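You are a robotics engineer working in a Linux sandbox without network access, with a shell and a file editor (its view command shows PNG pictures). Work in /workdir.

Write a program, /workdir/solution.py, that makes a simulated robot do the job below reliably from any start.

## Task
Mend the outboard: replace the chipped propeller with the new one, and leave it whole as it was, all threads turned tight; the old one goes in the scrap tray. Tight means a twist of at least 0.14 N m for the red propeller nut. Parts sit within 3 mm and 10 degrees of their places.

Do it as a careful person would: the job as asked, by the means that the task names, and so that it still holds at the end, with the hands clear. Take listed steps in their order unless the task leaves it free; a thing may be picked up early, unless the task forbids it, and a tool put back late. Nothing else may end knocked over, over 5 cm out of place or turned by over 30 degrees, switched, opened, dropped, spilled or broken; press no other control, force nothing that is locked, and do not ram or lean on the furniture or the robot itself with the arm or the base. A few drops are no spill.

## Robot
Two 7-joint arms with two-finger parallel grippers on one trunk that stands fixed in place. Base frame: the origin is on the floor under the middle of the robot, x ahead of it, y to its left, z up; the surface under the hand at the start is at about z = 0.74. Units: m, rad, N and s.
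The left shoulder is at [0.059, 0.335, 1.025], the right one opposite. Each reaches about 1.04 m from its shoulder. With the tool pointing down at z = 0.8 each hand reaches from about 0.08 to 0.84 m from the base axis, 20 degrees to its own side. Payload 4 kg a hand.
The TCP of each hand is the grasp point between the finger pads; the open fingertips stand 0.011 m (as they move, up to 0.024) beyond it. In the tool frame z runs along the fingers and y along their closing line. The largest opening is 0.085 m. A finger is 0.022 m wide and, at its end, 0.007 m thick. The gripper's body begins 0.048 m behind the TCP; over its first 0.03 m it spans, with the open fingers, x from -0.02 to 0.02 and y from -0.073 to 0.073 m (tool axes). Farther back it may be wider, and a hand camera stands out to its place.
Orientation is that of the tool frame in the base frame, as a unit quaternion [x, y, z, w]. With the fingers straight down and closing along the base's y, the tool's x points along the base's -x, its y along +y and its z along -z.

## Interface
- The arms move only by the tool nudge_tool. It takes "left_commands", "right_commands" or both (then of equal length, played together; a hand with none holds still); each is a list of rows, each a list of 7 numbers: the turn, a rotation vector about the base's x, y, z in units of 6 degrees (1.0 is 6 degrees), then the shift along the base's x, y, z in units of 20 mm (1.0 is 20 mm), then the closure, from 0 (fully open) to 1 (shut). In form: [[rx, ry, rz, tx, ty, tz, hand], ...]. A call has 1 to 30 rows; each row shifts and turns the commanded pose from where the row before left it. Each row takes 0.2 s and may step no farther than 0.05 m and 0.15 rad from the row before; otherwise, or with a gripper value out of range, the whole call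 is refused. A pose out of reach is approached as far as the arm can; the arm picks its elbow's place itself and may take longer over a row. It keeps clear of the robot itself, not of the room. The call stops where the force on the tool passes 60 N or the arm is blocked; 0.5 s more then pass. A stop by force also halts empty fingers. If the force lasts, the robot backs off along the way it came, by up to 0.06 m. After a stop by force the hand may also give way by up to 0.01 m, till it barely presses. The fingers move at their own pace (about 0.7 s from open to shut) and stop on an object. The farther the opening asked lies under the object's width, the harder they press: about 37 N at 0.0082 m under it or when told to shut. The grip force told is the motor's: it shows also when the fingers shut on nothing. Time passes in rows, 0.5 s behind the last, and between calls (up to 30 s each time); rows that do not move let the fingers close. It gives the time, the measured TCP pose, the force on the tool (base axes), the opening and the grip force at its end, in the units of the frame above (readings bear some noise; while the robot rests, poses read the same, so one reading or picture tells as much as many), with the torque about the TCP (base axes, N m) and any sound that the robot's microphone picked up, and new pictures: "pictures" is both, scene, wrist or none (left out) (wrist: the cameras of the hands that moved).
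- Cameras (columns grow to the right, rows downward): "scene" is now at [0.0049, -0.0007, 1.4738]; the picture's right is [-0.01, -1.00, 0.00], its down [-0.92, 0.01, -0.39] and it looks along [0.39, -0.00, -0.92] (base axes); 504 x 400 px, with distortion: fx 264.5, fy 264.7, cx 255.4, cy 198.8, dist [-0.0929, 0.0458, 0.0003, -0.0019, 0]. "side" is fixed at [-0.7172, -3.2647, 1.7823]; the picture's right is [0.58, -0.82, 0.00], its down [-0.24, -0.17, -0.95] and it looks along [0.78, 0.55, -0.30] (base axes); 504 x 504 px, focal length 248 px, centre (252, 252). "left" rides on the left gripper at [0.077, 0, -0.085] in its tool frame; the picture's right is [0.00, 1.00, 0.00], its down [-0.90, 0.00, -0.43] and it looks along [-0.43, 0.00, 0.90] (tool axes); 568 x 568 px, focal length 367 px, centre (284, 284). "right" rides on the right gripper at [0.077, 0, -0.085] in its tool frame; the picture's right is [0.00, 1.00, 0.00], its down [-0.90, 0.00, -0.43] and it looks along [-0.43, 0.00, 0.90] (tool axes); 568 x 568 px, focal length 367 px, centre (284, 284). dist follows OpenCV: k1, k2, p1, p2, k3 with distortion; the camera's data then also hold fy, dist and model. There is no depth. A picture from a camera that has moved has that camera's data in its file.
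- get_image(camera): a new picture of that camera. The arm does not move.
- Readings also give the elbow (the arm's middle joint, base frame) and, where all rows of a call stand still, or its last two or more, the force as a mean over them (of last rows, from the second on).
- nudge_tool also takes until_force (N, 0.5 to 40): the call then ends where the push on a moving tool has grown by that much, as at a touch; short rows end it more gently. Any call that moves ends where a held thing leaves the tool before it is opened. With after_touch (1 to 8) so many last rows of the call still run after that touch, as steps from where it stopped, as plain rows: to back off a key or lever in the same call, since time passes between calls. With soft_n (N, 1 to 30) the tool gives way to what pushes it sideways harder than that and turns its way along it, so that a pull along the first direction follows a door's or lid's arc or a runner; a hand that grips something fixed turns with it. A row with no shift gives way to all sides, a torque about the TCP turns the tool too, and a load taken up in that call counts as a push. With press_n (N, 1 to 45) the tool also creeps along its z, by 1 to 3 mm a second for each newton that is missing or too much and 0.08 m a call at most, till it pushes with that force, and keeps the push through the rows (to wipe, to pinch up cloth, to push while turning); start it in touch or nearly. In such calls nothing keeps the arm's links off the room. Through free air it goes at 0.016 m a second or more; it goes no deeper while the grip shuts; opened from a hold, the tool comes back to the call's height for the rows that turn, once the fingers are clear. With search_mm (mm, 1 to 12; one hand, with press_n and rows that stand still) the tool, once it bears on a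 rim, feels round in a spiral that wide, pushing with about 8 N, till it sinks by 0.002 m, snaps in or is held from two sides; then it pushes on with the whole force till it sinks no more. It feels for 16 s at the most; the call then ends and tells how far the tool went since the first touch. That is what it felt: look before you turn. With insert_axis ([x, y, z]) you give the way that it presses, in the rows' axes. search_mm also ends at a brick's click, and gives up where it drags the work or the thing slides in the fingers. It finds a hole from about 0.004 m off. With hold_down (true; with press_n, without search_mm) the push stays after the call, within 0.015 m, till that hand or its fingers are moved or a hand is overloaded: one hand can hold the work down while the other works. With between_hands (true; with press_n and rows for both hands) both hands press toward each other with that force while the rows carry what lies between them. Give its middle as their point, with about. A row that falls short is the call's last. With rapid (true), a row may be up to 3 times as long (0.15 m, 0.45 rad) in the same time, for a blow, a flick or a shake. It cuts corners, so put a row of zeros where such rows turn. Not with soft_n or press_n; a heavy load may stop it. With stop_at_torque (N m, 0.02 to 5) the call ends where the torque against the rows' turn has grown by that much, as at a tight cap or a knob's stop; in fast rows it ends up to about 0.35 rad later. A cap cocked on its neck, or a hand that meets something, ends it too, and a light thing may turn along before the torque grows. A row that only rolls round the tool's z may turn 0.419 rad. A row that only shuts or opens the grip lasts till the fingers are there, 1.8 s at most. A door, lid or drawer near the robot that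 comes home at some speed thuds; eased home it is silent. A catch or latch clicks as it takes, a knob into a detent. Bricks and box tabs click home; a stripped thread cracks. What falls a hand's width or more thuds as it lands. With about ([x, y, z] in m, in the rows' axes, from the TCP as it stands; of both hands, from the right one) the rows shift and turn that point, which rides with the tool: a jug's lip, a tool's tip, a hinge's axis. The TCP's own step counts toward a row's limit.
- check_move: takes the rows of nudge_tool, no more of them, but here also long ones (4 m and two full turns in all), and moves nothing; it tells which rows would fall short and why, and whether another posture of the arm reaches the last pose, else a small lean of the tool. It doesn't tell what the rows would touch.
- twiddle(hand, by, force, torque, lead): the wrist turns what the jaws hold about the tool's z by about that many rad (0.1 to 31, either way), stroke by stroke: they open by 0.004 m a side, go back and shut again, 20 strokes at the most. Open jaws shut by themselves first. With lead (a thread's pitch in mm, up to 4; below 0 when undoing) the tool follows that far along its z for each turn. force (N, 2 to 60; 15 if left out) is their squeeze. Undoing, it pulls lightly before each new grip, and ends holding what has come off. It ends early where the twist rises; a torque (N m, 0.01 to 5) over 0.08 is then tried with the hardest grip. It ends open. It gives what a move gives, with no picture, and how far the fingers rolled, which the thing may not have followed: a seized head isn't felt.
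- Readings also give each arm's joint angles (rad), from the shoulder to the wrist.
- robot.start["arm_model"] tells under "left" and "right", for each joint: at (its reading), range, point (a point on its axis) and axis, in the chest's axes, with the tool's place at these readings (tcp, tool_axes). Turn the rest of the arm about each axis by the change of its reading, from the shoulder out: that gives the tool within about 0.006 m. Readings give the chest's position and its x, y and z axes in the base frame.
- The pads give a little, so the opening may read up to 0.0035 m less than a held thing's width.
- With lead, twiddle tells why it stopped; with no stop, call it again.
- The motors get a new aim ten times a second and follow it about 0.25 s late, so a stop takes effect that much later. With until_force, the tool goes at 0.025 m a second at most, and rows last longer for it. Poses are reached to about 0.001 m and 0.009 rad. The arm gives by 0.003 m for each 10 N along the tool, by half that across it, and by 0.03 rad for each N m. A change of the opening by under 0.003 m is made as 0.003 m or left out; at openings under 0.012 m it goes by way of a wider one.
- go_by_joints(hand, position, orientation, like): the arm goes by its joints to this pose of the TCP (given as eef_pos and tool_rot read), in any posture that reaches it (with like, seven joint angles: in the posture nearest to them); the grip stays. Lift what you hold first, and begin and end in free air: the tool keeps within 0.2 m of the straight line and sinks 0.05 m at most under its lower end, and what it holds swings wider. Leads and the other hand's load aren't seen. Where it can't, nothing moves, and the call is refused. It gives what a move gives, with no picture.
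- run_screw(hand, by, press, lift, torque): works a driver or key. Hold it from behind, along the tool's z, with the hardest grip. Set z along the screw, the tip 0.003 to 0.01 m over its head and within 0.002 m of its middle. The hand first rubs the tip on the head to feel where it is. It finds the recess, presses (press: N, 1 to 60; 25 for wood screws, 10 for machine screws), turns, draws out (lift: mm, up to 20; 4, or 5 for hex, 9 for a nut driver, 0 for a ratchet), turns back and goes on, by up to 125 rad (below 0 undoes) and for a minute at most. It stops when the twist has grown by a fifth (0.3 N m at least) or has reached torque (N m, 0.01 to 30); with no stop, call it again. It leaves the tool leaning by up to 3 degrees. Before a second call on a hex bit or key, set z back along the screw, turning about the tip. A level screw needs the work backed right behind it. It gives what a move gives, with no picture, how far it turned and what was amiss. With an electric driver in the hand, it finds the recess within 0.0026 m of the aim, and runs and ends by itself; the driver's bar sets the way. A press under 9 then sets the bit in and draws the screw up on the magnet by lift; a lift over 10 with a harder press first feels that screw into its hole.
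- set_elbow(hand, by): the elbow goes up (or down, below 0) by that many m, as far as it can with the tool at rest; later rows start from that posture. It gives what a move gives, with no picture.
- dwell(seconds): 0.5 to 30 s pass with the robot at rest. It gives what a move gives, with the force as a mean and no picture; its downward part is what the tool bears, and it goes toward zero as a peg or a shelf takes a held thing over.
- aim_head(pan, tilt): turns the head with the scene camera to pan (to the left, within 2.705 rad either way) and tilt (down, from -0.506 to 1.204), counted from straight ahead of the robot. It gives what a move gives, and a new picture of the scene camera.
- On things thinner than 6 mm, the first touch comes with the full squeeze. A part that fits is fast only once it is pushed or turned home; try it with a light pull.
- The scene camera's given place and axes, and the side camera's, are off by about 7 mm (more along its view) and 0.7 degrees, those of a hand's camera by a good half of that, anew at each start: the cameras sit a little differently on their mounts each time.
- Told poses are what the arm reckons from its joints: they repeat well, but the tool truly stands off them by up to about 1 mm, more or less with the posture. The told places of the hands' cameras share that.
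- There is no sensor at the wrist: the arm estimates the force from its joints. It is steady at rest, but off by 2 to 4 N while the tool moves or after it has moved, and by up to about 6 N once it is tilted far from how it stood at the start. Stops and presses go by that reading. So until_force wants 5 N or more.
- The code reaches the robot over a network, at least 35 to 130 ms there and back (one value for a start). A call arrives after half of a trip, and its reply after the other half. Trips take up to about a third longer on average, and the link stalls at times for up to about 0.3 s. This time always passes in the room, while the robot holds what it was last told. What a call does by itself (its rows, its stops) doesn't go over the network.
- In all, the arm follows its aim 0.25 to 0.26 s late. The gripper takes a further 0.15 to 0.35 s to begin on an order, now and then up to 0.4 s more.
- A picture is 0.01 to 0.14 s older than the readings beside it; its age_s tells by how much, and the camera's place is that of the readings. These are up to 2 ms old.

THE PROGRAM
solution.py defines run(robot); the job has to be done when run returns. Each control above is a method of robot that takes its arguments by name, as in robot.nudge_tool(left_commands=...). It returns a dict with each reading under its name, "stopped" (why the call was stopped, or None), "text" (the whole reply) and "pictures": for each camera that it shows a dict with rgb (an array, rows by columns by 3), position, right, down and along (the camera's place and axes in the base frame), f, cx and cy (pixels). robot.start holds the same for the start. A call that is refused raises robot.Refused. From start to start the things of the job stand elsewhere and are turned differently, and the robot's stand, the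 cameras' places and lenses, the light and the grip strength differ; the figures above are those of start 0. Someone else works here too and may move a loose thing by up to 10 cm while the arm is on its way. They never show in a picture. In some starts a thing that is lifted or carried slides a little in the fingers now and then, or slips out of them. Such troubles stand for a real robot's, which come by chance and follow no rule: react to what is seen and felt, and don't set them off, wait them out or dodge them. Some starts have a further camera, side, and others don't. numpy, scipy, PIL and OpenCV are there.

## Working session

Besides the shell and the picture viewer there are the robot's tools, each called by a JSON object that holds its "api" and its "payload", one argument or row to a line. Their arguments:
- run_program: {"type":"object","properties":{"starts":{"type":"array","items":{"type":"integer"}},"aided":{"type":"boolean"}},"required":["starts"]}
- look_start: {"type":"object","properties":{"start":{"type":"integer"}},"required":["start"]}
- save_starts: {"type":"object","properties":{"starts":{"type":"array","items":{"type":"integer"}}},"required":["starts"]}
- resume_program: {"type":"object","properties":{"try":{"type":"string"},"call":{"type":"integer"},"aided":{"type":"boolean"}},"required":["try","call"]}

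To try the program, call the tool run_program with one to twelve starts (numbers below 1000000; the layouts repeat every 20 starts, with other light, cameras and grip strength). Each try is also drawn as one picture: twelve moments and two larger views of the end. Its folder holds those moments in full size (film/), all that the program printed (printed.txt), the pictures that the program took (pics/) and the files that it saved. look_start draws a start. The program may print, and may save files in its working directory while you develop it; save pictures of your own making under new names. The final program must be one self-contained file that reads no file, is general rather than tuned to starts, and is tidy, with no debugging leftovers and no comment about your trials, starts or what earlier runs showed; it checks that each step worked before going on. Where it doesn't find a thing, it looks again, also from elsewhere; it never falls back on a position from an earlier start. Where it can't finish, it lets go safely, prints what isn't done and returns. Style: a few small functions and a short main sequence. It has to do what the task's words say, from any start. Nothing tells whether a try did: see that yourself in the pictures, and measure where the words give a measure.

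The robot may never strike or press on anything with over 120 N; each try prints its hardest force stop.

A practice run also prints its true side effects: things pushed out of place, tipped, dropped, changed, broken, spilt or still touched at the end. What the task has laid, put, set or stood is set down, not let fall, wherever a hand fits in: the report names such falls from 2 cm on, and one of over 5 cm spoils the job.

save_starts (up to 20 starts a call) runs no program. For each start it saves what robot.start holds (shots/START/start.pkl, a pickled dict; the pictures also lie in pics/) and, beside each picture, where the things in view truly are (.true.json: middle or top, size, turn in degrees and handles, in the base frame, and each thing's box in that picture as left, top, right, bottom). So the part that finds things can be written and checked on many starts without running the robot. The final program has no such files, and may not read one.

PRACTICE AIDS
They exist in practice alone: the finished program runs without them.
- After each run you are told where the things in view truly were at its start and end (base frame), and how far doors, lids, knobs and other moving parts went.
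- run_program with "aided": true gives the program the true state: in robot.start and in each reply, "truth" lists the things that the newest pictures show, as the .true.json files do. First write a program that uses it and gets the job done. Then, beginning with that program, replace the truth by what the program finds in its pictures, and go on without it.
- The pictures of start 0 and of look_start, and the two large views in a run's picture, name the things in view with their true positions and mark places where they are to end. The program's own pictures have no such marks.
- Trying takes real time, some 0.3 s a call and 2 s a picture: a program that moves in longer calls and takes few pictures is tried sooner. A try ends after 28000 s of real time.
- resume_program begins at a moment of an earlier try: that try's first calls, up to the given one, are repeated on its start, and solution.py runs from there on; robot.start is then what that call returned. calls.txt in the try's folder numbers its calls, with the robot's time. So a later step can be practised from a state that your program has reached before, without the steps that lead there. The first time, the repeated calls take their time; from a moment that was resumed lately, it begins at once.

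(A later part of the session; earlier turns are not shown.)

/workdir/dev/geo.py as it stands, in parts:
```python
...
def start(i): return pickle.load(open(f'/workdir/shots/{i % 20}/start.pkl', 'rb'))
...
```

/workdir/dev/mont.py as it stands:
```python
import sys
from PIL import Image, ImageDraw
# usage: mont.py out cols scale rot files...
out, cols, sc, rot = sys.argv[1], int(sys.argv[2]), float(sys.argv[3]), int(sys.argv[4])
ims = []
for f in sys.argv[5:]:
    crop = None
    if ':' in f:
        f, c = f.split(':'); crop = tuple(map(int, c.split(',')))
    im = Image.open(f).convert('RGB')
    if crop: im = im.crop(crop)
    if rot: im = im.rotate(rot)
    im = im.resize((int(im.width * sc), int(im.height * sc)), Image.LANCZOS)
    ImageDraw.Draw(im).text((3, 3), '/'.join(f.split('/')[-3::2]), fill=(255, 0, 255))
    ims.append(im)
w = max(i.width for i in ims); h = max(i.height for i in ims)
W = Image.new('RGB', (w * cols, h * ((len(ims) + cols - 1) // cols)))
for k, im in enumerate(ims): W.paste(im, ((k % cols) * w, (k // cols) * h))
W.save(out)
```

```bash
cd /workdir && sed -n 420,1100p solution.py
```

```text
        turn = turn @ Rot.from_rotvec(np.outer(angle - at, axis)).as_matrix()
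        shift = joints[-1] - turn @ point
    return joints[3], joints[5], turn @ model["tcp"] + shift, turn @ np.transpose(model["tool_axes"])


def crowding(start, cord, angles):
    """For each row of the left arm's first four angles: a point that stands for the posture,
    and a cost that soars near the cord and outside the free space over the bench."""
    elbow, wrist, _, _ = left_arm(start, np.c_[angles, np.zeros((len(angles), 3))])
    forearm = np.linspace(elbow, wrist, 9)
    gaps = np.hypot(np.linalg.norm(forearm[..., :2] - cord, axis=-1), np.clip(CORD_END - forearm[..., 2], 0, None))
    x, y, z = wrist.T
    margins = [x - 0.3, 0.66 - x, y - 0.02, 0.42 - y, z - np.interp(x, [0.45, 0.5], [1.29, 1.35]),
               elbow[:, 1] - 0.15, elbow[:, 2] + 0.1 - z]
    cost = 1 + np.exp((0.17 - gaps.min(0)) / 0.015) + np.exp(-np.min(margins, axis=0) / 0.007)
    return np.c_[elbow, 0.5 * wrist, 0.1 * angles], cost


def duck(left, cord):
    """Lead the left arm under the cord's end to its working posture, along a map of postures."""
    start, rng = left.robot.start, np.random.default_rng(0)
    nodes = np.r_[[ELBOW_LOW], rng.uniform([-2.7, -1.1, -2.7, 0.5], [2.7, 1.1, 2.7, 2.1], (200000, 4))]
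    nodes = nodes[crowding(start, cord, nodes)[1] < 300]
    points, costs = crowding(start, cord, nodes)
    a, b = cKDTree(points).query_pairs(0.06, output_type="ndarray").T
    links = np.linalg.norm(points[a] - points[b], axis=1) * (costs[a] + costs[b]) / 2
    to_go = dijkstra(csr_array((links, (a, b)), (len(nodes),) * 2), directed=False, indices=0)
    for _ in range(25):
        here = left.read("joint angles")[:4]
        near = np.flatnonzero(np.linalg.norm(nodes - here, axis=1) < 0.8)
        ways, costs = zip(*[crowding(start, cord, row) for row in np.linspace(here, nodes[near], 15)])
        effort = (np.linalg.norm(np.diff(ways, axis=0), axis=-1) * np.add(costs[1:], costs[:-1]) / 2).sum(0)
        best = near[np.argmin(0.9 * effort + to_go[near])]
        wrist = least_squares(lambda v: left_arm(start, np.r_[nodes[best], v, 1.4])[3][0, :, 2] + UP, [0, 1.5]).x
        like = np.r_[nodes[best], wrist, 1.4]
        _, _, (tcp,), (axes,) = left_arm(start, like)
        left.go_by_joints(tcp, np.arctan2(-axes[1, 0], -axes[0, 0]), like)
        if best == 0:
            left.under_cord = True
            return
    raise Trouble("the left arm does not get past the cord")


# ---------------------------------------------------------------- looking

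def sight_shaft(hand, guess):
    """Look at the nut from several sides, which tells the camera's error and where the shaft is."""
    sightings = []
    for back, z, turn in ((0.03, 0.98, 0), (0.03, 0.98, 1), (0, 0.92, 1), (0, 0.92, 0.5), (0, 0.92, 0),
                          (0.02, 0.96, 0.25), (0.02, 0.96, 0.75), (0, 0.93, 0.75), (0, 0.93, 0.25)):
        hand.go(np.array([guess[0] - back, guess[1], z]), hand.side * turn * QUARTER)
        pic = hand.look()
        pose, score = search(pic, NUT.rims, np.r_[guess, NUT.seat, 0, 0, 0], (0.02, 0.02, 0.02, 0))
        if score > GOOD:
            sightings.append((pic, pose[:3] + NUT.height / 2 * UP))
        if len(sightings) == 5:
            break
    if len(sightings) < 4:
        raise Trouble(f"the {hand.name} camera does not show the nut on the shaft")
    hand.fix, hand.shaft = calibrate(sightings, NUT.seat + NUT.height / 2, 0.003, 0.01)


def sighted(hand, part, near, reach, snap=0.0045):
    """The part's pose in a new picture, or None. It gets the expected height if it is that near to it."""
    pic = hand.look()
    pose, score = search(pic, part.rims, near, reach)
    if score < part.good or not has_colour(pic, part, pose):
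        return None
    if abs(pose[2] - near[2]) < snap:
        ray = pose[:3] + part.height / 2 * UP - pic["position"]
        pose[:3] = *(pose[:2] + ray[:2] * (near[2] - pose[2]) / ray[2]), near[2]
    return pose


def on_shaft(hand, part):
    """The part's pose if it is on the shaft."""
    for yaw in (0, hand.side * 0.8):
        hand.hover(hand.shaft, 0.94 if part.height < 0.03 else 0.96, yaw)
        pose = sighted(hand, part, np.r_[hand.shaft, part.seat, 0, 0, 0], (0, 0, SHAFT_TIP - part.seat + 0.002, 0))
        if pose is not None:
            return pose
    return None


def look_over(hand, xy):
    """Bring the camera as near to this place as the arm and the leaflet allow."""
    with suppress(Trouble):
        hand.hover([min(xy[0], hand.shaft[0] + 0.05), xy[1]], 0.95, 0)


def scan(hand, near):
    """Bring the camera over one place of the bench after another, the nearest first."""
    places = [hand.shaft + [x, hand.side * y] for x in (-0.12, 0.05) for y in (-0.1, 0.05, 0.2, 0.35)]
    for place in sorted([near, *places], key=lambda place: np.linalg.norm(place - near)):
        look_over(hand, place)
        yield place


def locate(hand, part, near):
    """The pose of the upright part, or None: on the shaft if it was last near that, else on the bench."""
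    pose = on_shaft(hand, part) if np.linalg.norm(near - hand.shaft) < 0.04 else None
    if pose is None:
        for x, y in scan(hand, near):
            x = x if part is NEW else hand.shaft[0] - 0.055     # the leaflet behind has pictures of the parts
            pose = sighted(hand, part._replace(good=GOOD), np.array([x, y, BENCH, 0, 0, 0]), (0.14, 0.14, 0, 0))
            if pose is not None:
                break
    return pose


def patch_at(hand, part, xy):
    """The pose of a patch like the part at this place, or None."""
    look_over(hand, xy)
    poses = patches(hand.look(), part, hand.shaft)
    return next((pose for pose in poses if np.linalg.norm(pose[:2] - xy) < 0.4 * part.width), None)


def locate_fallen(hand, part, near):
    """The pose of a patch that looks like the part from two places."""
    for _ in scan(hand, near):
        for guess in patches(hand.look(), part, hand.shaft):
            pose = patch_at(hand, part, guess[:2])
            if pose is not None:
                return pose
    raise Trouble("it is nowhere to be seen")


def in_hand(hand, part):
    """The pose of the part between the fingers."""
    expected = np.r_[hand.pos - (hand.hold + 0.004) * UP, hand.yaw, 0, 0]
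    pic = hand.look()
    pose, score = search(pic, part.rims, expected, (0.008, 0.008, 0.01, 0), lean=0.05)
    if score < part.good:
        raise Trouble("it does not show between the fingers")
    hand.hold = hand.pos[2] - pose[2]
    return pose


def find_tray(hand, near):
    """The tray's pose, from the head camera."""
    for pan, tilt in ((-0.4, 1.0), (0.0, 1.0), (-0.7, 0.8)):
        pic = corrected(hand.robot.aim_head(pan=pan, tilt=tilt)["pictures"]["scene"], hand.known.head)
        pose, score = search(pic, TRAY, np.r_[near, BENCH, QUARTER, 0, 0], (0.15, 0.15, 0, 0.6), step=0.005)
        if score > 0.36:
            return pose
    raise Trouble("the scrap tray is nowhere to be seen")


# ---------------------------------------------------------------- taking

def grip_yaw(hand, part, pose, swivel):
    """The fingers close across a propeller's blades, else with the camera away from the outboard."""
    if part is OLD or part is NEW:
        return wrapped(pose[3] - hand.side * 1.2, np.pi) + hand.side * 1.2
    dx, dy = hand.shaft - pose[:2]
    yaw = swivel + (np.round(np.arctan2(dy, dx) / QUARTER) * QUARTER if np.hypot(dx, dy) > 0.02 else 0)
    if part is NUT:
        yaw += wrapped(pose[3] - yaw, np.pi / 3)
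    return wrapped(yaw - hand.side * 2.3, 2 * np.pi) + hand.side * 2.3


def grasp(hand, part, pose, swivel):
    """Come down on the part, look once more and grip it."""
    hand.opening = part.width + 0.018
    yaw = grip_yaw(hand, part, pose, swivel)
    hand.rise(pose[2] + part.hold + 0.035)
    hand.go(np.r_[pose[:2], hand.pos[2]], yaw)
    if hand.feel_to(pose[2] + part.hold + 0.035, force=10):
        raise Trouble("something is in the hand's way")
    pose = sighted(hand, part._replace(good=0.8 * part.good), pose, (0.008, 0.008, 0.006, 0))
    if pose is None:
        raise Trouble("it is no longer there")
    tcp = pose[:3] + part.hold * UP
    if part is OLD and pose[2] > part.seat - 0.01:
        hand.known.pin = hand.known.pin or pose[3] % np.pi
        hand.lean = LEAN
        tcp += upright(yaw).apply([-0.007, 0, 0])
        hand.go(tcp + 0.04 * UP, yaw)
        hand.set_elbow(-0.13 * (hand.read("joint angles")[2] + 1.15))
    hand.go(tcp + 0.03 * UP, yaw, within=0.0008)
    if hand.feel_to(tcp[2]):
        raise Trouble("something is in the fingers' way")
    hand.grip(0)
    hand.hold = hand.pos[2] - pose[2]
    if not hand.holds(part):
        raise Trouble("it is not in the fingers")


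def turn_nut(hand, by, torque):
    """Turn the nut for a spell, and tell why that ended. Open fingers then go back to its height."""
    stopped = hand.twiddle(by, torque)
    if hand.opening:
        hand.go(np.r_[hand.shaft, NUT.seat + NUT.hold + 0.004], within=0.001)
    return stopped


def unscrew(hand):
    for _ in range(8):
        turn_nut(hand, -25, 0.6)
        if hand.opening == 0:
            break
    if not hand.holds(NUT):
        raise Trouble("it has not come off its thread")


def pull(hand, part, z):
    """Draw the part up the shaft till its underside is at this height."""
    if hand.feel_to(z + hand.hold, force=40 if part is OLD or part is NEW else 12):
        raise Trouble("it does not come off the shaft")


def take(hand, part, pose, swivel):
    """Grip the part, free it and lift it to the height for carrying."""
    grasp(hand, part, pose, swivel)
    if pose[2] > part.seat - 0.01:
        if part is NUT:
            unscrew(hand)
        if part is OLD and pose[2] < SHAFT_TIP - 0.02:
            pull(hand, part, SHAFT_TIP - 0.008)
            in_hand(hand, part)
            if hand.hold > part.hold + 0.004:
                raise Trouble("it has slid in the fingers")
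        pull(hand, part, SHAFT_TIP)
    hand.rise(CARRY + hand.hold)


def take_fallen(hand, part, pose):
    """Lift the chipped propeller as it lies; push a small part that stands on its edge over."""
    yaw = grip_yaw(hand, OLD, pose, 0)
    hand.opening = 0.085 if part is OLD else 0.05
    hand.go(np.r_[pose[:2], hand.pos[2]], yaw)
    if hand.feel_to(BENCH + (0.032 if part is OLD else part.width + 0.013)):
        hand.rise(hand.pos[2] + 0.006)
    if part is not OLD:
        across = upright(yaw).apply([0, 0.045, 0])
        hand.feel(across * np.sign(across[:2] @ (hand.shaft + part.side - pose[:2])))
        raise Trouble("it stood on its edge")
    hand.grip(0)
    hand.hold = hand.pos[2] - BENCH
    if not hand.gripping:
        raise Trouble("it is not in the fingers")
    hand.rise(CARRY + hand.hold)


# ---------------------------------------------------------------- putting

def carry(hand, xy, yaw):
    """Bring what the hand holds over this place, keeping in front of the leaflet."""
    if hand.pos[0] > hand.shaft[0] + 0.03:
        hand.go(np.r_[hand.shaft[0], hand.pos[1:]])
    hand.go(np.r_[xy, CARRY + hand.hold], yaw)


def set_down(hand):
    """Lower what the hand holds till it stands, and let go."""
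    if np.linalg.norm(hand.pos[:2] - hand.shaft) > 0.1:
        hand.go(np.r_[hand.pos[:2], min(hand.pos[2], BENCH + hand.hold + 0.045)])
    hand.feel_to(BENCH + hand.hold - 0.012)
    hand.grip(hand.read("grip_width") + 0.02)


def stands(hand, part, z):
    """The pose of the part that was just set down at this height, or None."""
    hand.hover(hand.pos[:2], z + 0.12, hand.yaw)
    return sighted(hand, part, np.r_[hand.pos[:2], z, 0, 0, 0], (0.02, 0.02, 0, 0))


def park(hand, part):
    """Stand the part on the bench in front of the outboard."""
    carry(hand, hand.shaft + part.side, 0)
    set_down(hand)
    if stands(hand, part, BENCH) is None:
        raise Trouble("it does not stand where it was set down")


def scrap(hand, part):
    """Lay the part in the middle of the tray."""
    tray = find_tray(hand, hand.shaft + part.side)
    for _ in range(2):
        carry(hand, tray[:2], tray[3] - np.pi)
        tray = find_tray(hand, tray[:2])
        if np.linalg.norm(tray[:2] - hand.pos[:2]) < 0.02:
            break
    set_down(hand)
    pose = stands(hand, part._replace(good=0.35), TRAY_FLOOR)
    pose = patch_at(hand, part, tray[:2]) if pose is None else pose
    hand.rest()
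    if pose is None or np.linalg.norm(find_tray(hand, tray[:2])[:2] - pose[:2]) > 0.03:
        raise Trouble("it is not in the tray")


def tighten(hand):
    """Run the nut down in spells, the first a short one, and look at it after each."""
    for by in (5 * np.pi / 3, *[25] * 7):
        tight = "torque" in turn_nut(hand, by, TIGHT)
        pose = sighted(hand, NUT, np.r_[hand.shaft, NUT.seat, 0, 0, 0], (0.002, 0.002, 0.012, 0), snap=0.003)
        if pose is None or tight:
            break
    if pose is None or not tight or pose[2] != NUT.seat:
        raise Trouble("it does not get tight on its seat")


def fit(hand, part):
    """Thread the part on the shaft and bring it down to its seat."""
    carry(hand, hand.shaft, hand.known.pin if part is NEW else 0)
    pose = in_hand(hand, part)
    if np.hypot(*pose[4:]) > 0.1 or np.linalg.norm(pose[:2] - hand.pos[:2]) > (0.003 if part is NUT else 0.005):
        raise Trouble("it sits askew in the fingers")
    yaw = hand.yaw + (wrapped(hand.known.pin - pose[3], np.pi) if part is NEW else 0)
    hand.go(hand.pos + np.r_[hand.shaft, SHAFT_TIP + 0.004] - pose[:3], yaw, within=0.0007)
    hand.feel_to(part.seat + hand.hold - 0.005, force=8)
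    if part is NUT:
        return tighten(hand)
    if hand.pos[2] - hand.hold > SHAFT_TIP - 0.007:
        hand.play(np.zeros(3), np.zeros(3), [0] * 3, press_n=10, search_mm=5)
    if hand.pos[2] - hand.hold > SHAFT_TIP - 0.007:
        raise Trouble("it does not go on the shaft")
    if hand.pos[2] - hand.hold > part.seat + 0.002:
        hand.feel_to(part.seat + hand.hold - 0.02, force=36 if part is NEW else 12)
    hand.grip(part.width + 0.02)
    pose = on_shaft(hand, part)
    if pose is None or pose[2] != part.seat:
        raise Trouble("it is not on its seat")
    if part is NEW:
        hand.rest()


def let_go(hand, spare, yaw):
    """Open the fingers. What they hold is first set down: at the spare place, if it is aloft."""
    with suppress(Trouble):
        if hand.gripping and hand.pos[2] - hand.hold > SHAFT_TIP - 0.007:
            hand.rise(CARRY + hand.hold)
            carry(hand, spare, yaw)
        if hand.gripping:
            set_down(hand)
    hand.grip(min(0.085, hand.read("grip_width") + 0.02))


# ---------------------------------------------------------------- the job

def move(hand, put, part):
    """Take the part and put it in its place; if that goes amiss, look for it and begin again."""
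    spare = hand.shaft + part.side, -QUARTER if part is OLD else 0
    near = spare[0] if put is fit else hand.shaft
    for swivel in SWIVELS:
        try:
            pose = locate(hand, part, near)
            if pose is None:
                take_fallen(hand, part, locate_fallen(hand, part, near))
            else:
                if part is NEW and pose[2] == BENCH:
                    spare = pose[:2], grip_yaw(hand, part, pose, 0)
                take(hand, part, pose, swivel)
            return put(hand, part)
        except (Trouble, hand.robot.Refused) as trouble:
            print(f"The {part.name}: {trouble}.")
            let_go(hand, *spare)
            near = hand.pos[:2]
    raise Trouble(f"the {part.name} did not get to its place")


def get_ready(robot, left, right):
    """Find the outboard, bring both arms into their working postures and calibrate their cameras."""
    right.known.head, nut, cord = survey(robot)
    right.go_by_joints([0.42, nut[1] - 0.35, 1.08], -0.5, ELBOW_OUT)
    duck(left, cord)
    sight_shaft(left, nut)
    left.rest()
    sight_shaft(right, nut)


def run(robot):
    known = SimpleNamespace(head=None, pin=None)
    left, right = Hand(robot, "left", known), Hand(robot, "right", known)
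    steps = [(right, park, NUT), (right, park, ANODE), (right, park, WASHER), (right, scrap, OLD),
             (left, fit, NEW), (right, fit, WASHER), (right, fit, ANODE), (right, fit, NUT)]
    try:
        get_ready(robot, left, right)
        while steps:
            move(*steps[0])
            steps.pop(0)
        print("The new propeller is on, the nut is tight, and the chipped one is in the scrap tray.")
    except (Trouble, robot.Refused) as trouble:
        print(f"Stopped: {trouble}. Not done:", ", ".join(f"{put.__name__} the {part.name}" for _, put, part in steps))
    for hand in (right, left):
        with suppress(Trouble, robot.Refused):
            if hand.shaft is not None:
                hand.rest()
```

```bash
cd /workdir && ls; ls -d */ | head -50; ls tries 2>/dev/null | tail -30; cat dev/final.sh dev/build.sh dev/bx.sh; cat dev/z_log.py
```

```text
dev
m0.png
m1.png
pics
runs
shots
solution.py
start0
dev/
pics/
runs/
shots/
start0/
#!/bin/bash
cd /workdir/dev
cat a_see.py b_move.py c_job.py | grep -v '#DEV$' > ../solution.py
#!/bin/bash
cd /workdir/dev
cat a_see.py b_move.py c_job.py z_log.py | sed 's/print("The new propeller is on.*/print("Done.")/' > ../solution.py
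#!/bin/bash
# bx.sh experiment.py [run] : experiment with the calibration of that run
cd /workdir/dev
(cat a_see.py b_move.py c_job.py dev_util.py
[ -n "$2" ] && python3 -c "
from data import fixes
F,S=fixes('$2'); print('CALS =',[((F[h]*1000).round(1).tolist(),S[h].tolist()) for h in ('left','right')])"
cat $1 z_log.py) > ../solution.py

import sys as _sys, json as _json
class _Log:
    def __init__(s, robot):
        s._r = robot; s.start = robot.start; s.Refused = robot.Refused; s.n = 0
    def __getattr__(s, name):
        f = getattr(s._r, name)
        def call(**kw):
            r = f(**kw); s.n += 1
            h = kw.get('hand') or kw.get('camera') or ('left' if 'left_commands' in kw else 'right')
            if h == 'scene' or name == 'aim_head': print(f'#{s.n}', name, kw); return r
            o = {k: v for k, v in kw.items() if k not in ('left_commands', 'right_commands', 'hand', 'like', 'position', 'orientation', 'camera')}
            if name == 'get_image':
                T = [(t['name'].split()[-2][:4] + t['name'].split()[-1][:3], t['centre'], t['yaw'], t['tilt']) for t in r.get('truth', []) if 'centre' in t and 'leaflet' not in t['name'] and any(w in t['name'] for w in ('prop', 'anode', 'washer', 'tray'))]
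                print(f'#{s.n} look {h[0]}', r['pictures'][h]['position'].tolist(), 'TRUTH', _json.dumps(T))
            else:
                e = (Rot.from_quat(r[h + '_tool_rot']) * Rot.from_quat([0, 1, 0, 0]).inv()).as_euler('ZYX', degrees=True).round(1)
                x = [l for l in r['text'].split('\n') if ':' not in l[:34] and 'joints allow' not in l or l.startswith(('sound', 'heard', 'hardest', 'fingers', 'strokes', 'search'))]
                print(f'#{s.n} t{r["clock"]:.0f}', name[:7], h[0], o or '', r[h + '_eef_pos'], e, 'F', r[h + '_wrist_force'], 'w', r[h + '_grip_width'], r[h + '_gripper_force'], 'E', r[h + '_elbow'][2], ('STOP ' + r['stopped'][:110]) if r['stopped'] else '', [l[:150] for l in x if l != r['stopped']] or '')
            return r
        return call
_run = run
def run(robot):
    out = _sys.stdout
    np.set_printoptions(suppress=True, linewidth=200)
    with open('log.txt', 'w') as f:
        _sys.stdout = f
        try:
            _run(_Log(robot))
        except Exception:
            import traceback; traceback.print_exc(file=f)
        finally:
            _sys.stdout = out
    L = open('log.txt').read().split('\n')
    print('\n'.join(l[:160] for l in L if l and (l[0] not in '# ' or l.startswith('  File')))[-700:])
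```

```bash
cd /workdir && ls runs | tail -20; ls runs/052_start205; sed -n 55,90p runs/052_start205/calls.txt | cut -c1-260; cat runs/052_start205/printed.txt
```

```text
051_start79
052_start200
052_start201
052_start202
052_start203
052_start204
052_start205
052_start206
052_start207
052_start208
052_start209
052_start210
052_start211
053_start205
054_start205
055_start205
056_start205
057_start205
058_start205
059_start205
calls.txt
film
film.png
pics
printed.txt
solution.py
55 90.8 s get_image
56 92.6 s nudge_tool
57 96.1 s nudge_tool
58 97.8 s nudge_tool
59 171.3 s twiddle
60 172.3 s nudge_tool
61 244.4 s twiddle
62 245.3 s nudge_tool
63 315.5 s twiddle
64 316.5 s nudge_tool
65 317.5 s nudge_tool
66 320.6 s nudge_tool
67 322.4 s nudge_tool
68 328.5 s nudge_tool
69 329.7 s nudge_tool
70 331.9 s nudge_tool
71 333.3 s nudge_tool
72 333.4 s get_image
73 334.9 s nudge_tool
74 336.8 s nudge_tool
75 337.8 s nudge_tool
76 337.9 s get_image
77 340.2 s nudge_tool
78 340.3 s get_image
79 343.8 s nudge_tool
80 343.8 s get_image
81 348.0 s nudge_tool
82 348.0 s get_image
83 352.1 s nudge_tool
84 352.2 s get_image
85 357.2 s nudge_tool
86 357.2 s get_image
87 362.0 s nudge_tool
88 362.0 s get_image
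89 368.0 s nudge_tool
90 368.0 s get_image
The nut: it does not stand where it was set down.
The nut: it stood on its edge.
The nut: it stood on its edge.
The nut: it stood on its edge.
The nut: it stood on its edge.
The nut: it stood on its edge.
The nut: it stood on its edge.
The nut: it stood on its edge.
Stopped: the nut did not get to its place. Not done: park the nut, park the anode, park the washer, scrap the chipped propeller, fit the new propeller, fit the washer, fit the anode, fit the nut
```

```bash
cd /workdir && grep -il "slid\|slip" runs/*/*.txt 2>/dev/null | head -50; for d in runs/*/; do if [ -f $d/printed.txt ]; then s=$(grep -i "^The " $d/printed.txt | grep -v "is on" | head -3 | tr '\n' '|'); [ -n "$s" ] && echo "$d $s"; fi; done | tail -50 | cut -c1-220
```

```text
runs/013_start3/log.txt
runs/013_start3/printed.txt
runs/020_start10/log.txt
runs/020_start10/printed.txt
runs/020_start11/log.txt
runs/020_start11/printed.txt
runs/020_start13/log.txt
runs/020_start13/printed.txt
runs/022_start10/log.txt
runs/022_start10/printed.txt
runs/025_start10/log.txt
runs/025_start10/printed.txt
runs/026_start0/log.txt
runs/026_start1/log.txt
runs/026_start10/log.txt
runs/026_start11/log.txt
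runs/026_start12/log.txt
runs/026_start13/log.txt
runs/026_start2/log.txt
runs/026_start3/log.txt
runs/026_start4/log.txt
runs/026_start7/log.txt
runs/026_start8/log.txt
runs/026_start9/log.txt
runs/027_start11/log.txt
runs/033_start16/log.txt
runs/033_start5/log.txt
runs/034_start15/log.txt
runs/034_start15/printed.txt
runs/034_start19/log.txt
runs/034_start19/printed.txt
runs/036_start15/log.txt
runs/036_start15/printed.txt
runs/038_start15/log.txt
runs/038_start15/printed.txt
runs/041_start15/log.txt
runs/041_start15/printed.txt
runs/042_start17/log.txt
runs/042_start17/printed.txt
runs/042_start18/log.txt
runs/042_start18/printed.txt
runs/042_start3/log.txt
runs/042_start3/printed.txt
runs/042_start7/log.txt
runs/043_start3/log.txt
runs/043_start3/printed.txt
runs/044_start24/log.txt
runs/044_start24/printed.txt
runs/044_start33/log.txt
runs/044_start33/printed.txt
runs/002_start0/ the left forearm leant on something, up to 79 N|
runs/013_start3/ The chipped propeller: it has slipped from the fingers.|The chipped propeller: it is no longer there.|
runs/019_start1/ The new propeller: the left hand did not get to [0.371 0.322 0.95 ]: stopped in row 19 (left hand): the arm was blocked (forearm on something outside); the comm|The new propeller: it is no longer there.|
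runs/019_start2/ The new propeller: the left hand did not get to [0.44  0.254 0.951]: stopped in row 19 (left hand): the arm was blocked (forearm on something outside); the comm|The new propeller: the left hand did not g
runs/019_start4/ The new propeller: it is no longer there.|
runs/019_start8/ The nut: it is no longer there.|
runs/020_start1/ The anode: it is no longer there.|
runs/020_start10/ The anode: it has slipped from the fingers.|The anode: it is nowhere to be seen.|
runs/020_start11/ The anode: it has slipped from the fingers.|The new propeller: it has slipped from the fingers.|
runs/020_start12/ The new propeller: it is no longer there.|
runs/020_start13/ The washer: it has slipped from the fingers.|
runs/020_start2/ The washer: it is no longer there.|
runs/020_start9/ The nut: it sits askew in the fingers.|
runs/033_start15/ The anode: the right hand did not get to [ 0.313 -0.055  0.811]: None.|The anode: the right hand did not get to [ 0.313 -0.053  0.81 ]: None.|The anode: the right hand did not get to [ 0.318 -0.06   0.7
runs/033_start16/ The washer: the right hand did not get to [ 0.37  -0.091  0.95 ]: None.|The washer: the right hand did not get to [ 0.376 -0.092  0.95 ]: None.|The washer: the right hand did not get to [ 0.381 -0.092  
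runs/033_start17/ The anode: it is no longer there.|
runs/033_start18/ The washer: the right hand did not get to [ 0.38  -0.203  0.95 ]: None.|The washer: the right hand did not get to [ 0.384 -0.205  0.95 ]: None.|The washer: the right hand did not get to [ 0.388 -0.208  
runs/033_start5/ The anode: the right hand did not get to [ 0.297 -0.229  0.95 ]: None.|The washer: the right hand did not get to [ 0.292 -0.132  0.95 ]: None.|
runs/033_start6/ The nut: it is no longer there.|
runs/034_start14/ The new propeller: it sits askew in the fingers.|The nut: it is no longer there.|
runs/034_start15/ The chipped propeller: it has slipped from the fingers.|The new propeller: it sits askew in the fingers.|The new propeller: it sits askew in the fingers.|
runs/034_start16/ The nut: it does not come off its thread.|
runs/034_start18/ The anode: it is no longer there.|
runs/034_start19/ The washer: it has slipped from the fingers.|The washer: it has slipped from the fingers.|
runs/034_start5/ The nut: it is no longer there.|
runs/041_start15/ The chipped propeller: it has slid in the fingers.|
runs/042_start17/ The washer: it has slipped from the fingers.|The washer: something is in the fingers' way.|The washer: something is in the fingers' way.|
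runs/042_start18/ The anode: the right hand did not get to [ 0.333 -0.045  0.82 ]: None.|The anode: the right hand did not get to [ 0.333 -0.044  0.819]: None.|The washer: it has slipped from the fingers.|
runs/042_start6/ The chipped propeller: the right hand did not get to [0.259 0.001 0.95 ]: None.|The chipped propeller: the right hand did not get to [0.25  0.007 0.95 ]: None.|The chipped propeller: the right hand did n
runs/042_start7/ The chipped propeller: the right hand did not get to [0.262 0.    0.95 ]: None.|The chipped propeller: the right hand did not get to [0.253 0.006 0.95 ]: None.|The chipped propeller: the right hand did n
runs/043_start17/ The washer: the right hand did not get to [ 0.343 -0.154  0.819]: None.|The washer: it stood on its edge.|The washer: something is in the fingers' way.|
runs/044_start24/ The washer: it has slipped from the fingers.|The chipped propeller: it has slipped from the fingers.|The new propeller: it is no longer there.|
runs/044_start31/ The anode: it is no longer there.|The anode: it is no longer there.|
runs/044_start33/ The anode: it has slipped from the fingers.|
runs/044_start35/ The chipped propeller: it does not show between the fingers.|The new propeller: it has slipped from the fingers.|The nut: it does not get tight on its seat.|
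runs/044_start39/ The nut: it is no longer there.|
runs/051_start26/ The washer: it has slipped from the fingers.|The washer: it has slipped from the fingers.|
runs/051_start29/ The anode: it is no longer there.|
runs/051_start35/ The nut: it is no longer there.|
runs/051_start79/ The new propeller: it has slipped from the fingers.|
runs/052_start205/ The nut: it does not stand where it was set down.|The nut: it stood on its edge.|The nut: it stood on its edge.|
runs/052_start206/ The anode: it is no longer there.|
runs/052_start207/ The washer: it is no longer there.|
runs/052_start208/ The chipped propeller: it has slid in the fingers.|
```

```bash
cd /workdir && for r in 053 054 055 056 057 058 059; do echo "== $r"; cat runs/${r}_start205/printed.txt | cut -c1-420 | head -14; ls runs/${r}_start205/pics | head; done; cat runs/059_start205/solution.py
```

```text
== 053
clock: 322.4 | left_eef_pos: [0.4203, 0.3464, 0.9896] | left_tool_rot: [-0.248, 0.969, 0.0, -0.004] | left_wrist_force: [0.6, 1.6, 1.2] | left_wrist_torque: [-0.24, -0.07, -0.22] | left_grip_width: 0.0852 | left_
{'right_eef_pos': [0.3122, -0.0739, 0.8123], 'right_wrist_force': [0.7, -1.1, 0.0], 'right_grip_width': 0.0317, 'right_gripper_force': 21.2, 'stopped': None}
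[([0.309, -0.074, 0.837], -91.0, 1)]
087_right.json
087_right.png
== 054
clock: 328.5 | left_eef_pos: [0.4203, 0.3464, 0.9896] | left_tool_rot: [-0.248, 0.969, 0.0, -0.004] | left_wrist_force: [0.5, 1.6, 1.2] | left_wrist_torque: [-0.26, -0.08, -0.22] | left_grip_width: 0.0852 | left_
{'right_eef_pos': [0.3123, -0.074, 0.7605], 'right_wrist_force': [1.8, -0.7, 1.6], 'right_grip_width': 0.0317, 'right_gripper_force': 20.6, 'stopped': "stopped in row 28 (right hand): the force on the tool changed by as much as was asked; the commanded pose now lies on the row's line, as far along as the tool got"}
[([0.309, -0.074, 0.785], -91.0, 2)]
089_right.json
089_right.png
== 055
clock: 329.7 | left_eef_pos: [0.4203, 0.3464, 0.9896] | left_tool_rot: [-0.248, 0.969, 0.0, -0.004] | left_wrist_force: [0.5, 1.6, 1.2] | left_mean force: [0.53, 1.61, 1.23] | left_wrist_torque: [-0.26, -0.06, 
{'right_eef_pos': [0.3123, -0.0742, 0.7613], 'right_wrist_force': [0.8, -0.6, 2.5], 'right_grip_width': 0.0516, 'right_gripper_force': 0.0, 'stopped': None}
[([0.307, -0.074, 0.756], -99.0, 86)]
090_right.json
090_right.png
== 056
clock: 320.6 | left_eef_pos: [0.4203, 0.3463, 0.9895] | left_tool_rot: [-0.248, 0.969, 0.0, -0.004] | left_wrist_force: [0.5, 1.5, 1.1] | left_wrist_torque: [-0.21, -0.07, -0.17] | left_grip_width: 0.0852 | left_
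{'right_eef_pos': [0.3127, -0.0742, 0.9366], 'right_wrist_force': [0.7, -0.6, -1.2], 'right_grip_width': 0.0312, 'right_gripper_force': 22.0, 'stopped': None}
[([0.309, -0.075, 0.961], -91.0, 2)]
086_right.json
086_right.png
== 057
clock: 315.5 | left_eef_pos: [0.4203, 0.3464, 0.9896] | left_tool_rot: [-0.248, 0.969, 0.0, -0.004] | left_wrist_force: [0.8, 1.6, 0.7] | left_wrist_torque: [-0.2, -0.08, -0.16] | left_grip_width: 0.0852 | left_g
{'right_eef_pos': [0.4229, -0.0055, 0.924], 'right_wrist_force': [0.5, -0.5, 0.3], 'right_grip_width': 0.0317, 'right_gripper_force': 31.8, 'stopped': 'it has come off its thread and is still held'}
[([0.423, -0.005, 0.907], -21.0, 0)]
083_right.json
083_right.png
== 058
clock: 316.5 | left_eef_pos: [0.4203, 0.3464, 0.9896] | left_tool_rot: [-0.248, 0.969, 0.0, -0.004] | left_wrist_force: [0.7, 1.5, 0.8] | left_wrist_torque: [-0.19, -0.09, -0.17] | left_grip_width: 0.0852 | left_
{'right_eef_pos': [0.423, -0.0055, 0.9214], 'right_wrist_force': [0.2, -0.2, 0.1], 'right_grip_width': 0.0317, 'right_gripper_force': 31.8, 'stopped': None}
[([0.423, -0.005, 0.905], -21.0, 0)]
085_right.json
085_right.png
== 059
clock: 317.5 | left_eef_pos: [0.4203, 0.3464, 0.9896] | left_tool_rot: [-0.248, 0.969, 0.0, -0.004] | left_wrist_force: [0.8, 1.7, 0.6] | left_wrist_torque: [-0.19, -0.08, -0.16] | left_grip_width: 0.0852 | left_
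{'right_eef_pos': [0.4231, -0.0053, 0.9366], 'right_wrist_force': [0.2, -1.2, -0.6], 'right_grip_width': 0.0317, 'right_gripper_force': 31.8, 'stopped': None}
[([0.423, -0.005, 0.92], -21.0, 1)]
086_right.json
086_right.png
def run(robot):
    s = robot.start
    print(s['text'][:200].replace('\n', ' | '))
    print({k: s[k] for k in ('right_eef_pos', 'right_wrist_force', 'right_grip_width', 'right_gripper_force', 'stopped')})
    r = robot.get_image(camera='right')
    print([(t['centre'], t['yaw'], t['tilt']) for t in r['truth'] if 'nut' in t['name']])
```

```bash
cd /workdir && cat > solution.py <<'EOF'
def run(robot):
    w = robot.start['right_grip_width']
    for k in range(1, 8):
        r = robot.nudge_tool(right_commands=[[0, 0, 0, 0, 0, 0, 1 - (w + 0.0032 * k) / 0.085]])
        p = robot.get_image(camera='right')
        print(k, r['right_eef_pos'], r['right_grip_width'], r['right_gripper_force'], [(t['centre'], t['yaw'], t['tilt']) for t in p['truth'] if 'nut' in t['name']])
EOF
```

```text
(no output)
```

{"api": "resume_program", "payload": {
  "try": "052_start205",
  "call": 68,
  "aided": true
}}

```text
start 205: the program ran to its end; ended at 339 s after 14 calls; force stops 0; side effects: none; picture: runs/060_start205/film.png
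truly, at the start (base frame, m): new propeller middle [0.459, 0.261, 0.757], turned -121.0 degrees; brass thrust washer middle [0.423, -0.005, 0.866], turned -90.0 degrees; zinc anode middle [0.423, -0.005, 0.877], turned -90.0 degrees; red propeller nut middle [0.423, -0.005, 0.893], turned -90.0 degrees; chipped propeller middle [0.423, -0.005, 0.845], turned -90.0 degrees; scrap tray top [0.423, -0.267, 0.743], turned 90.0 degrees; scrap tray middle [0.423, -0.267, 0.755], turned -90.0 degrees; electric outboard leaflet middle [0.707, -0.093, 0.873], turned -87.0 degrees
truly, at the end (base frame, m): new propeller middle [0.459, 0.261, 0.757], turned -121.0 degrees; zinc anode middle [0.423, -0.005, 0.877], turned -90.0 degrees; red propeller nut middle [0.309, -0.077, 0.756], turned -90.0 degrees; chipped propeller middle [0.423, -0.005, 0.845], turned -90.0 degrees; scrap tray top [0.423, -0.267, 0.743], turned 90.0 degrees; scrap tray middle [0.423, -0.267, 0.755], turned -90.0 degrees; distributor cap middle [0.513, 0.62, 0.79], turned -90.0 degrees; electric outboard leaflet middle [0.707, -0.093, 0.873], turned -87.0 degrees
1 [0.3123, -0.0733, 0.7635] 0.0312 0.1 [([0.309, -0.077, 0.756], -90.0, 86)]
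2 [0.3122, -0.0723, 0.7641] 0.0379 0.1 [([0.309, -0.077, 0.756], -90.0, 86)]
3 [0.3122, -0.0723, 0.7641] 0.042 0.0 [([0.309, -0.077, 0.756], -90.0, 86)]
4 [0.3122, -0.0723, 0.7641] 0.0449 0.1 [([0.309, -0.077, 0.756], -90.0, 86)]
5 [0.3122, -0.0723, 0.7641] 0.048 0.0 [([0.309, -0.077, 0.756], -90.0, 86)]
6 [0.3122, -0.0723, 0.7641] 0.0509 0.0 [([0.309, -0.077, 0.756], -90.0, 86)]
7 [0.3122, -0.0723, 0.7641] 0.0535 0.1 [([0.309, -0.077, 0.756], -90.0, 86)]
```

```bash
cd /workdir && ls runs/060_start205/pics runs/054_start205/pics; python3 dev/mont.py m0.png 2 1 0 runs/054_start205/pics/089_right.png $(ls runs/060_start205/pics/*right.png | head -1)
```

```text
runs/054_start205/pics:
089_right.json
089_right.png

runs/060_start205/pics:
090_right.json
090_right.png
092_right.json
092_right.png
094_right.json
094_right.png
096_right.json
096_right.png
098_right.json
098_right.png
101_right.json
101_right.png
103_right.json
103_right.png
```

View /workdir/m0.png

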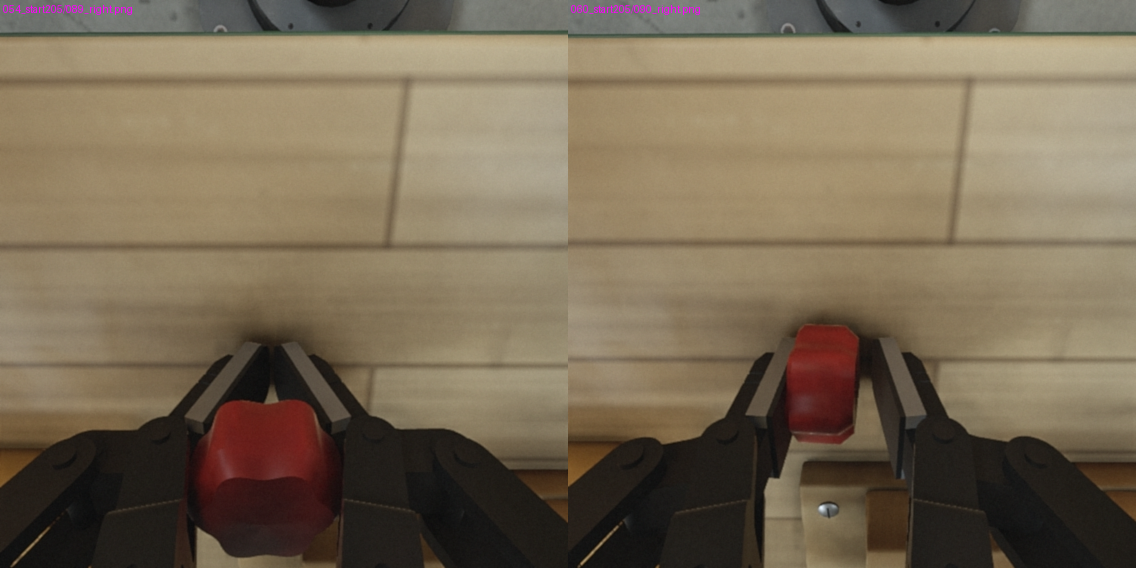

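```bash
cd /workdir && dev/build.sh && wc -l solution.py
```

```text
864 solution.py
```

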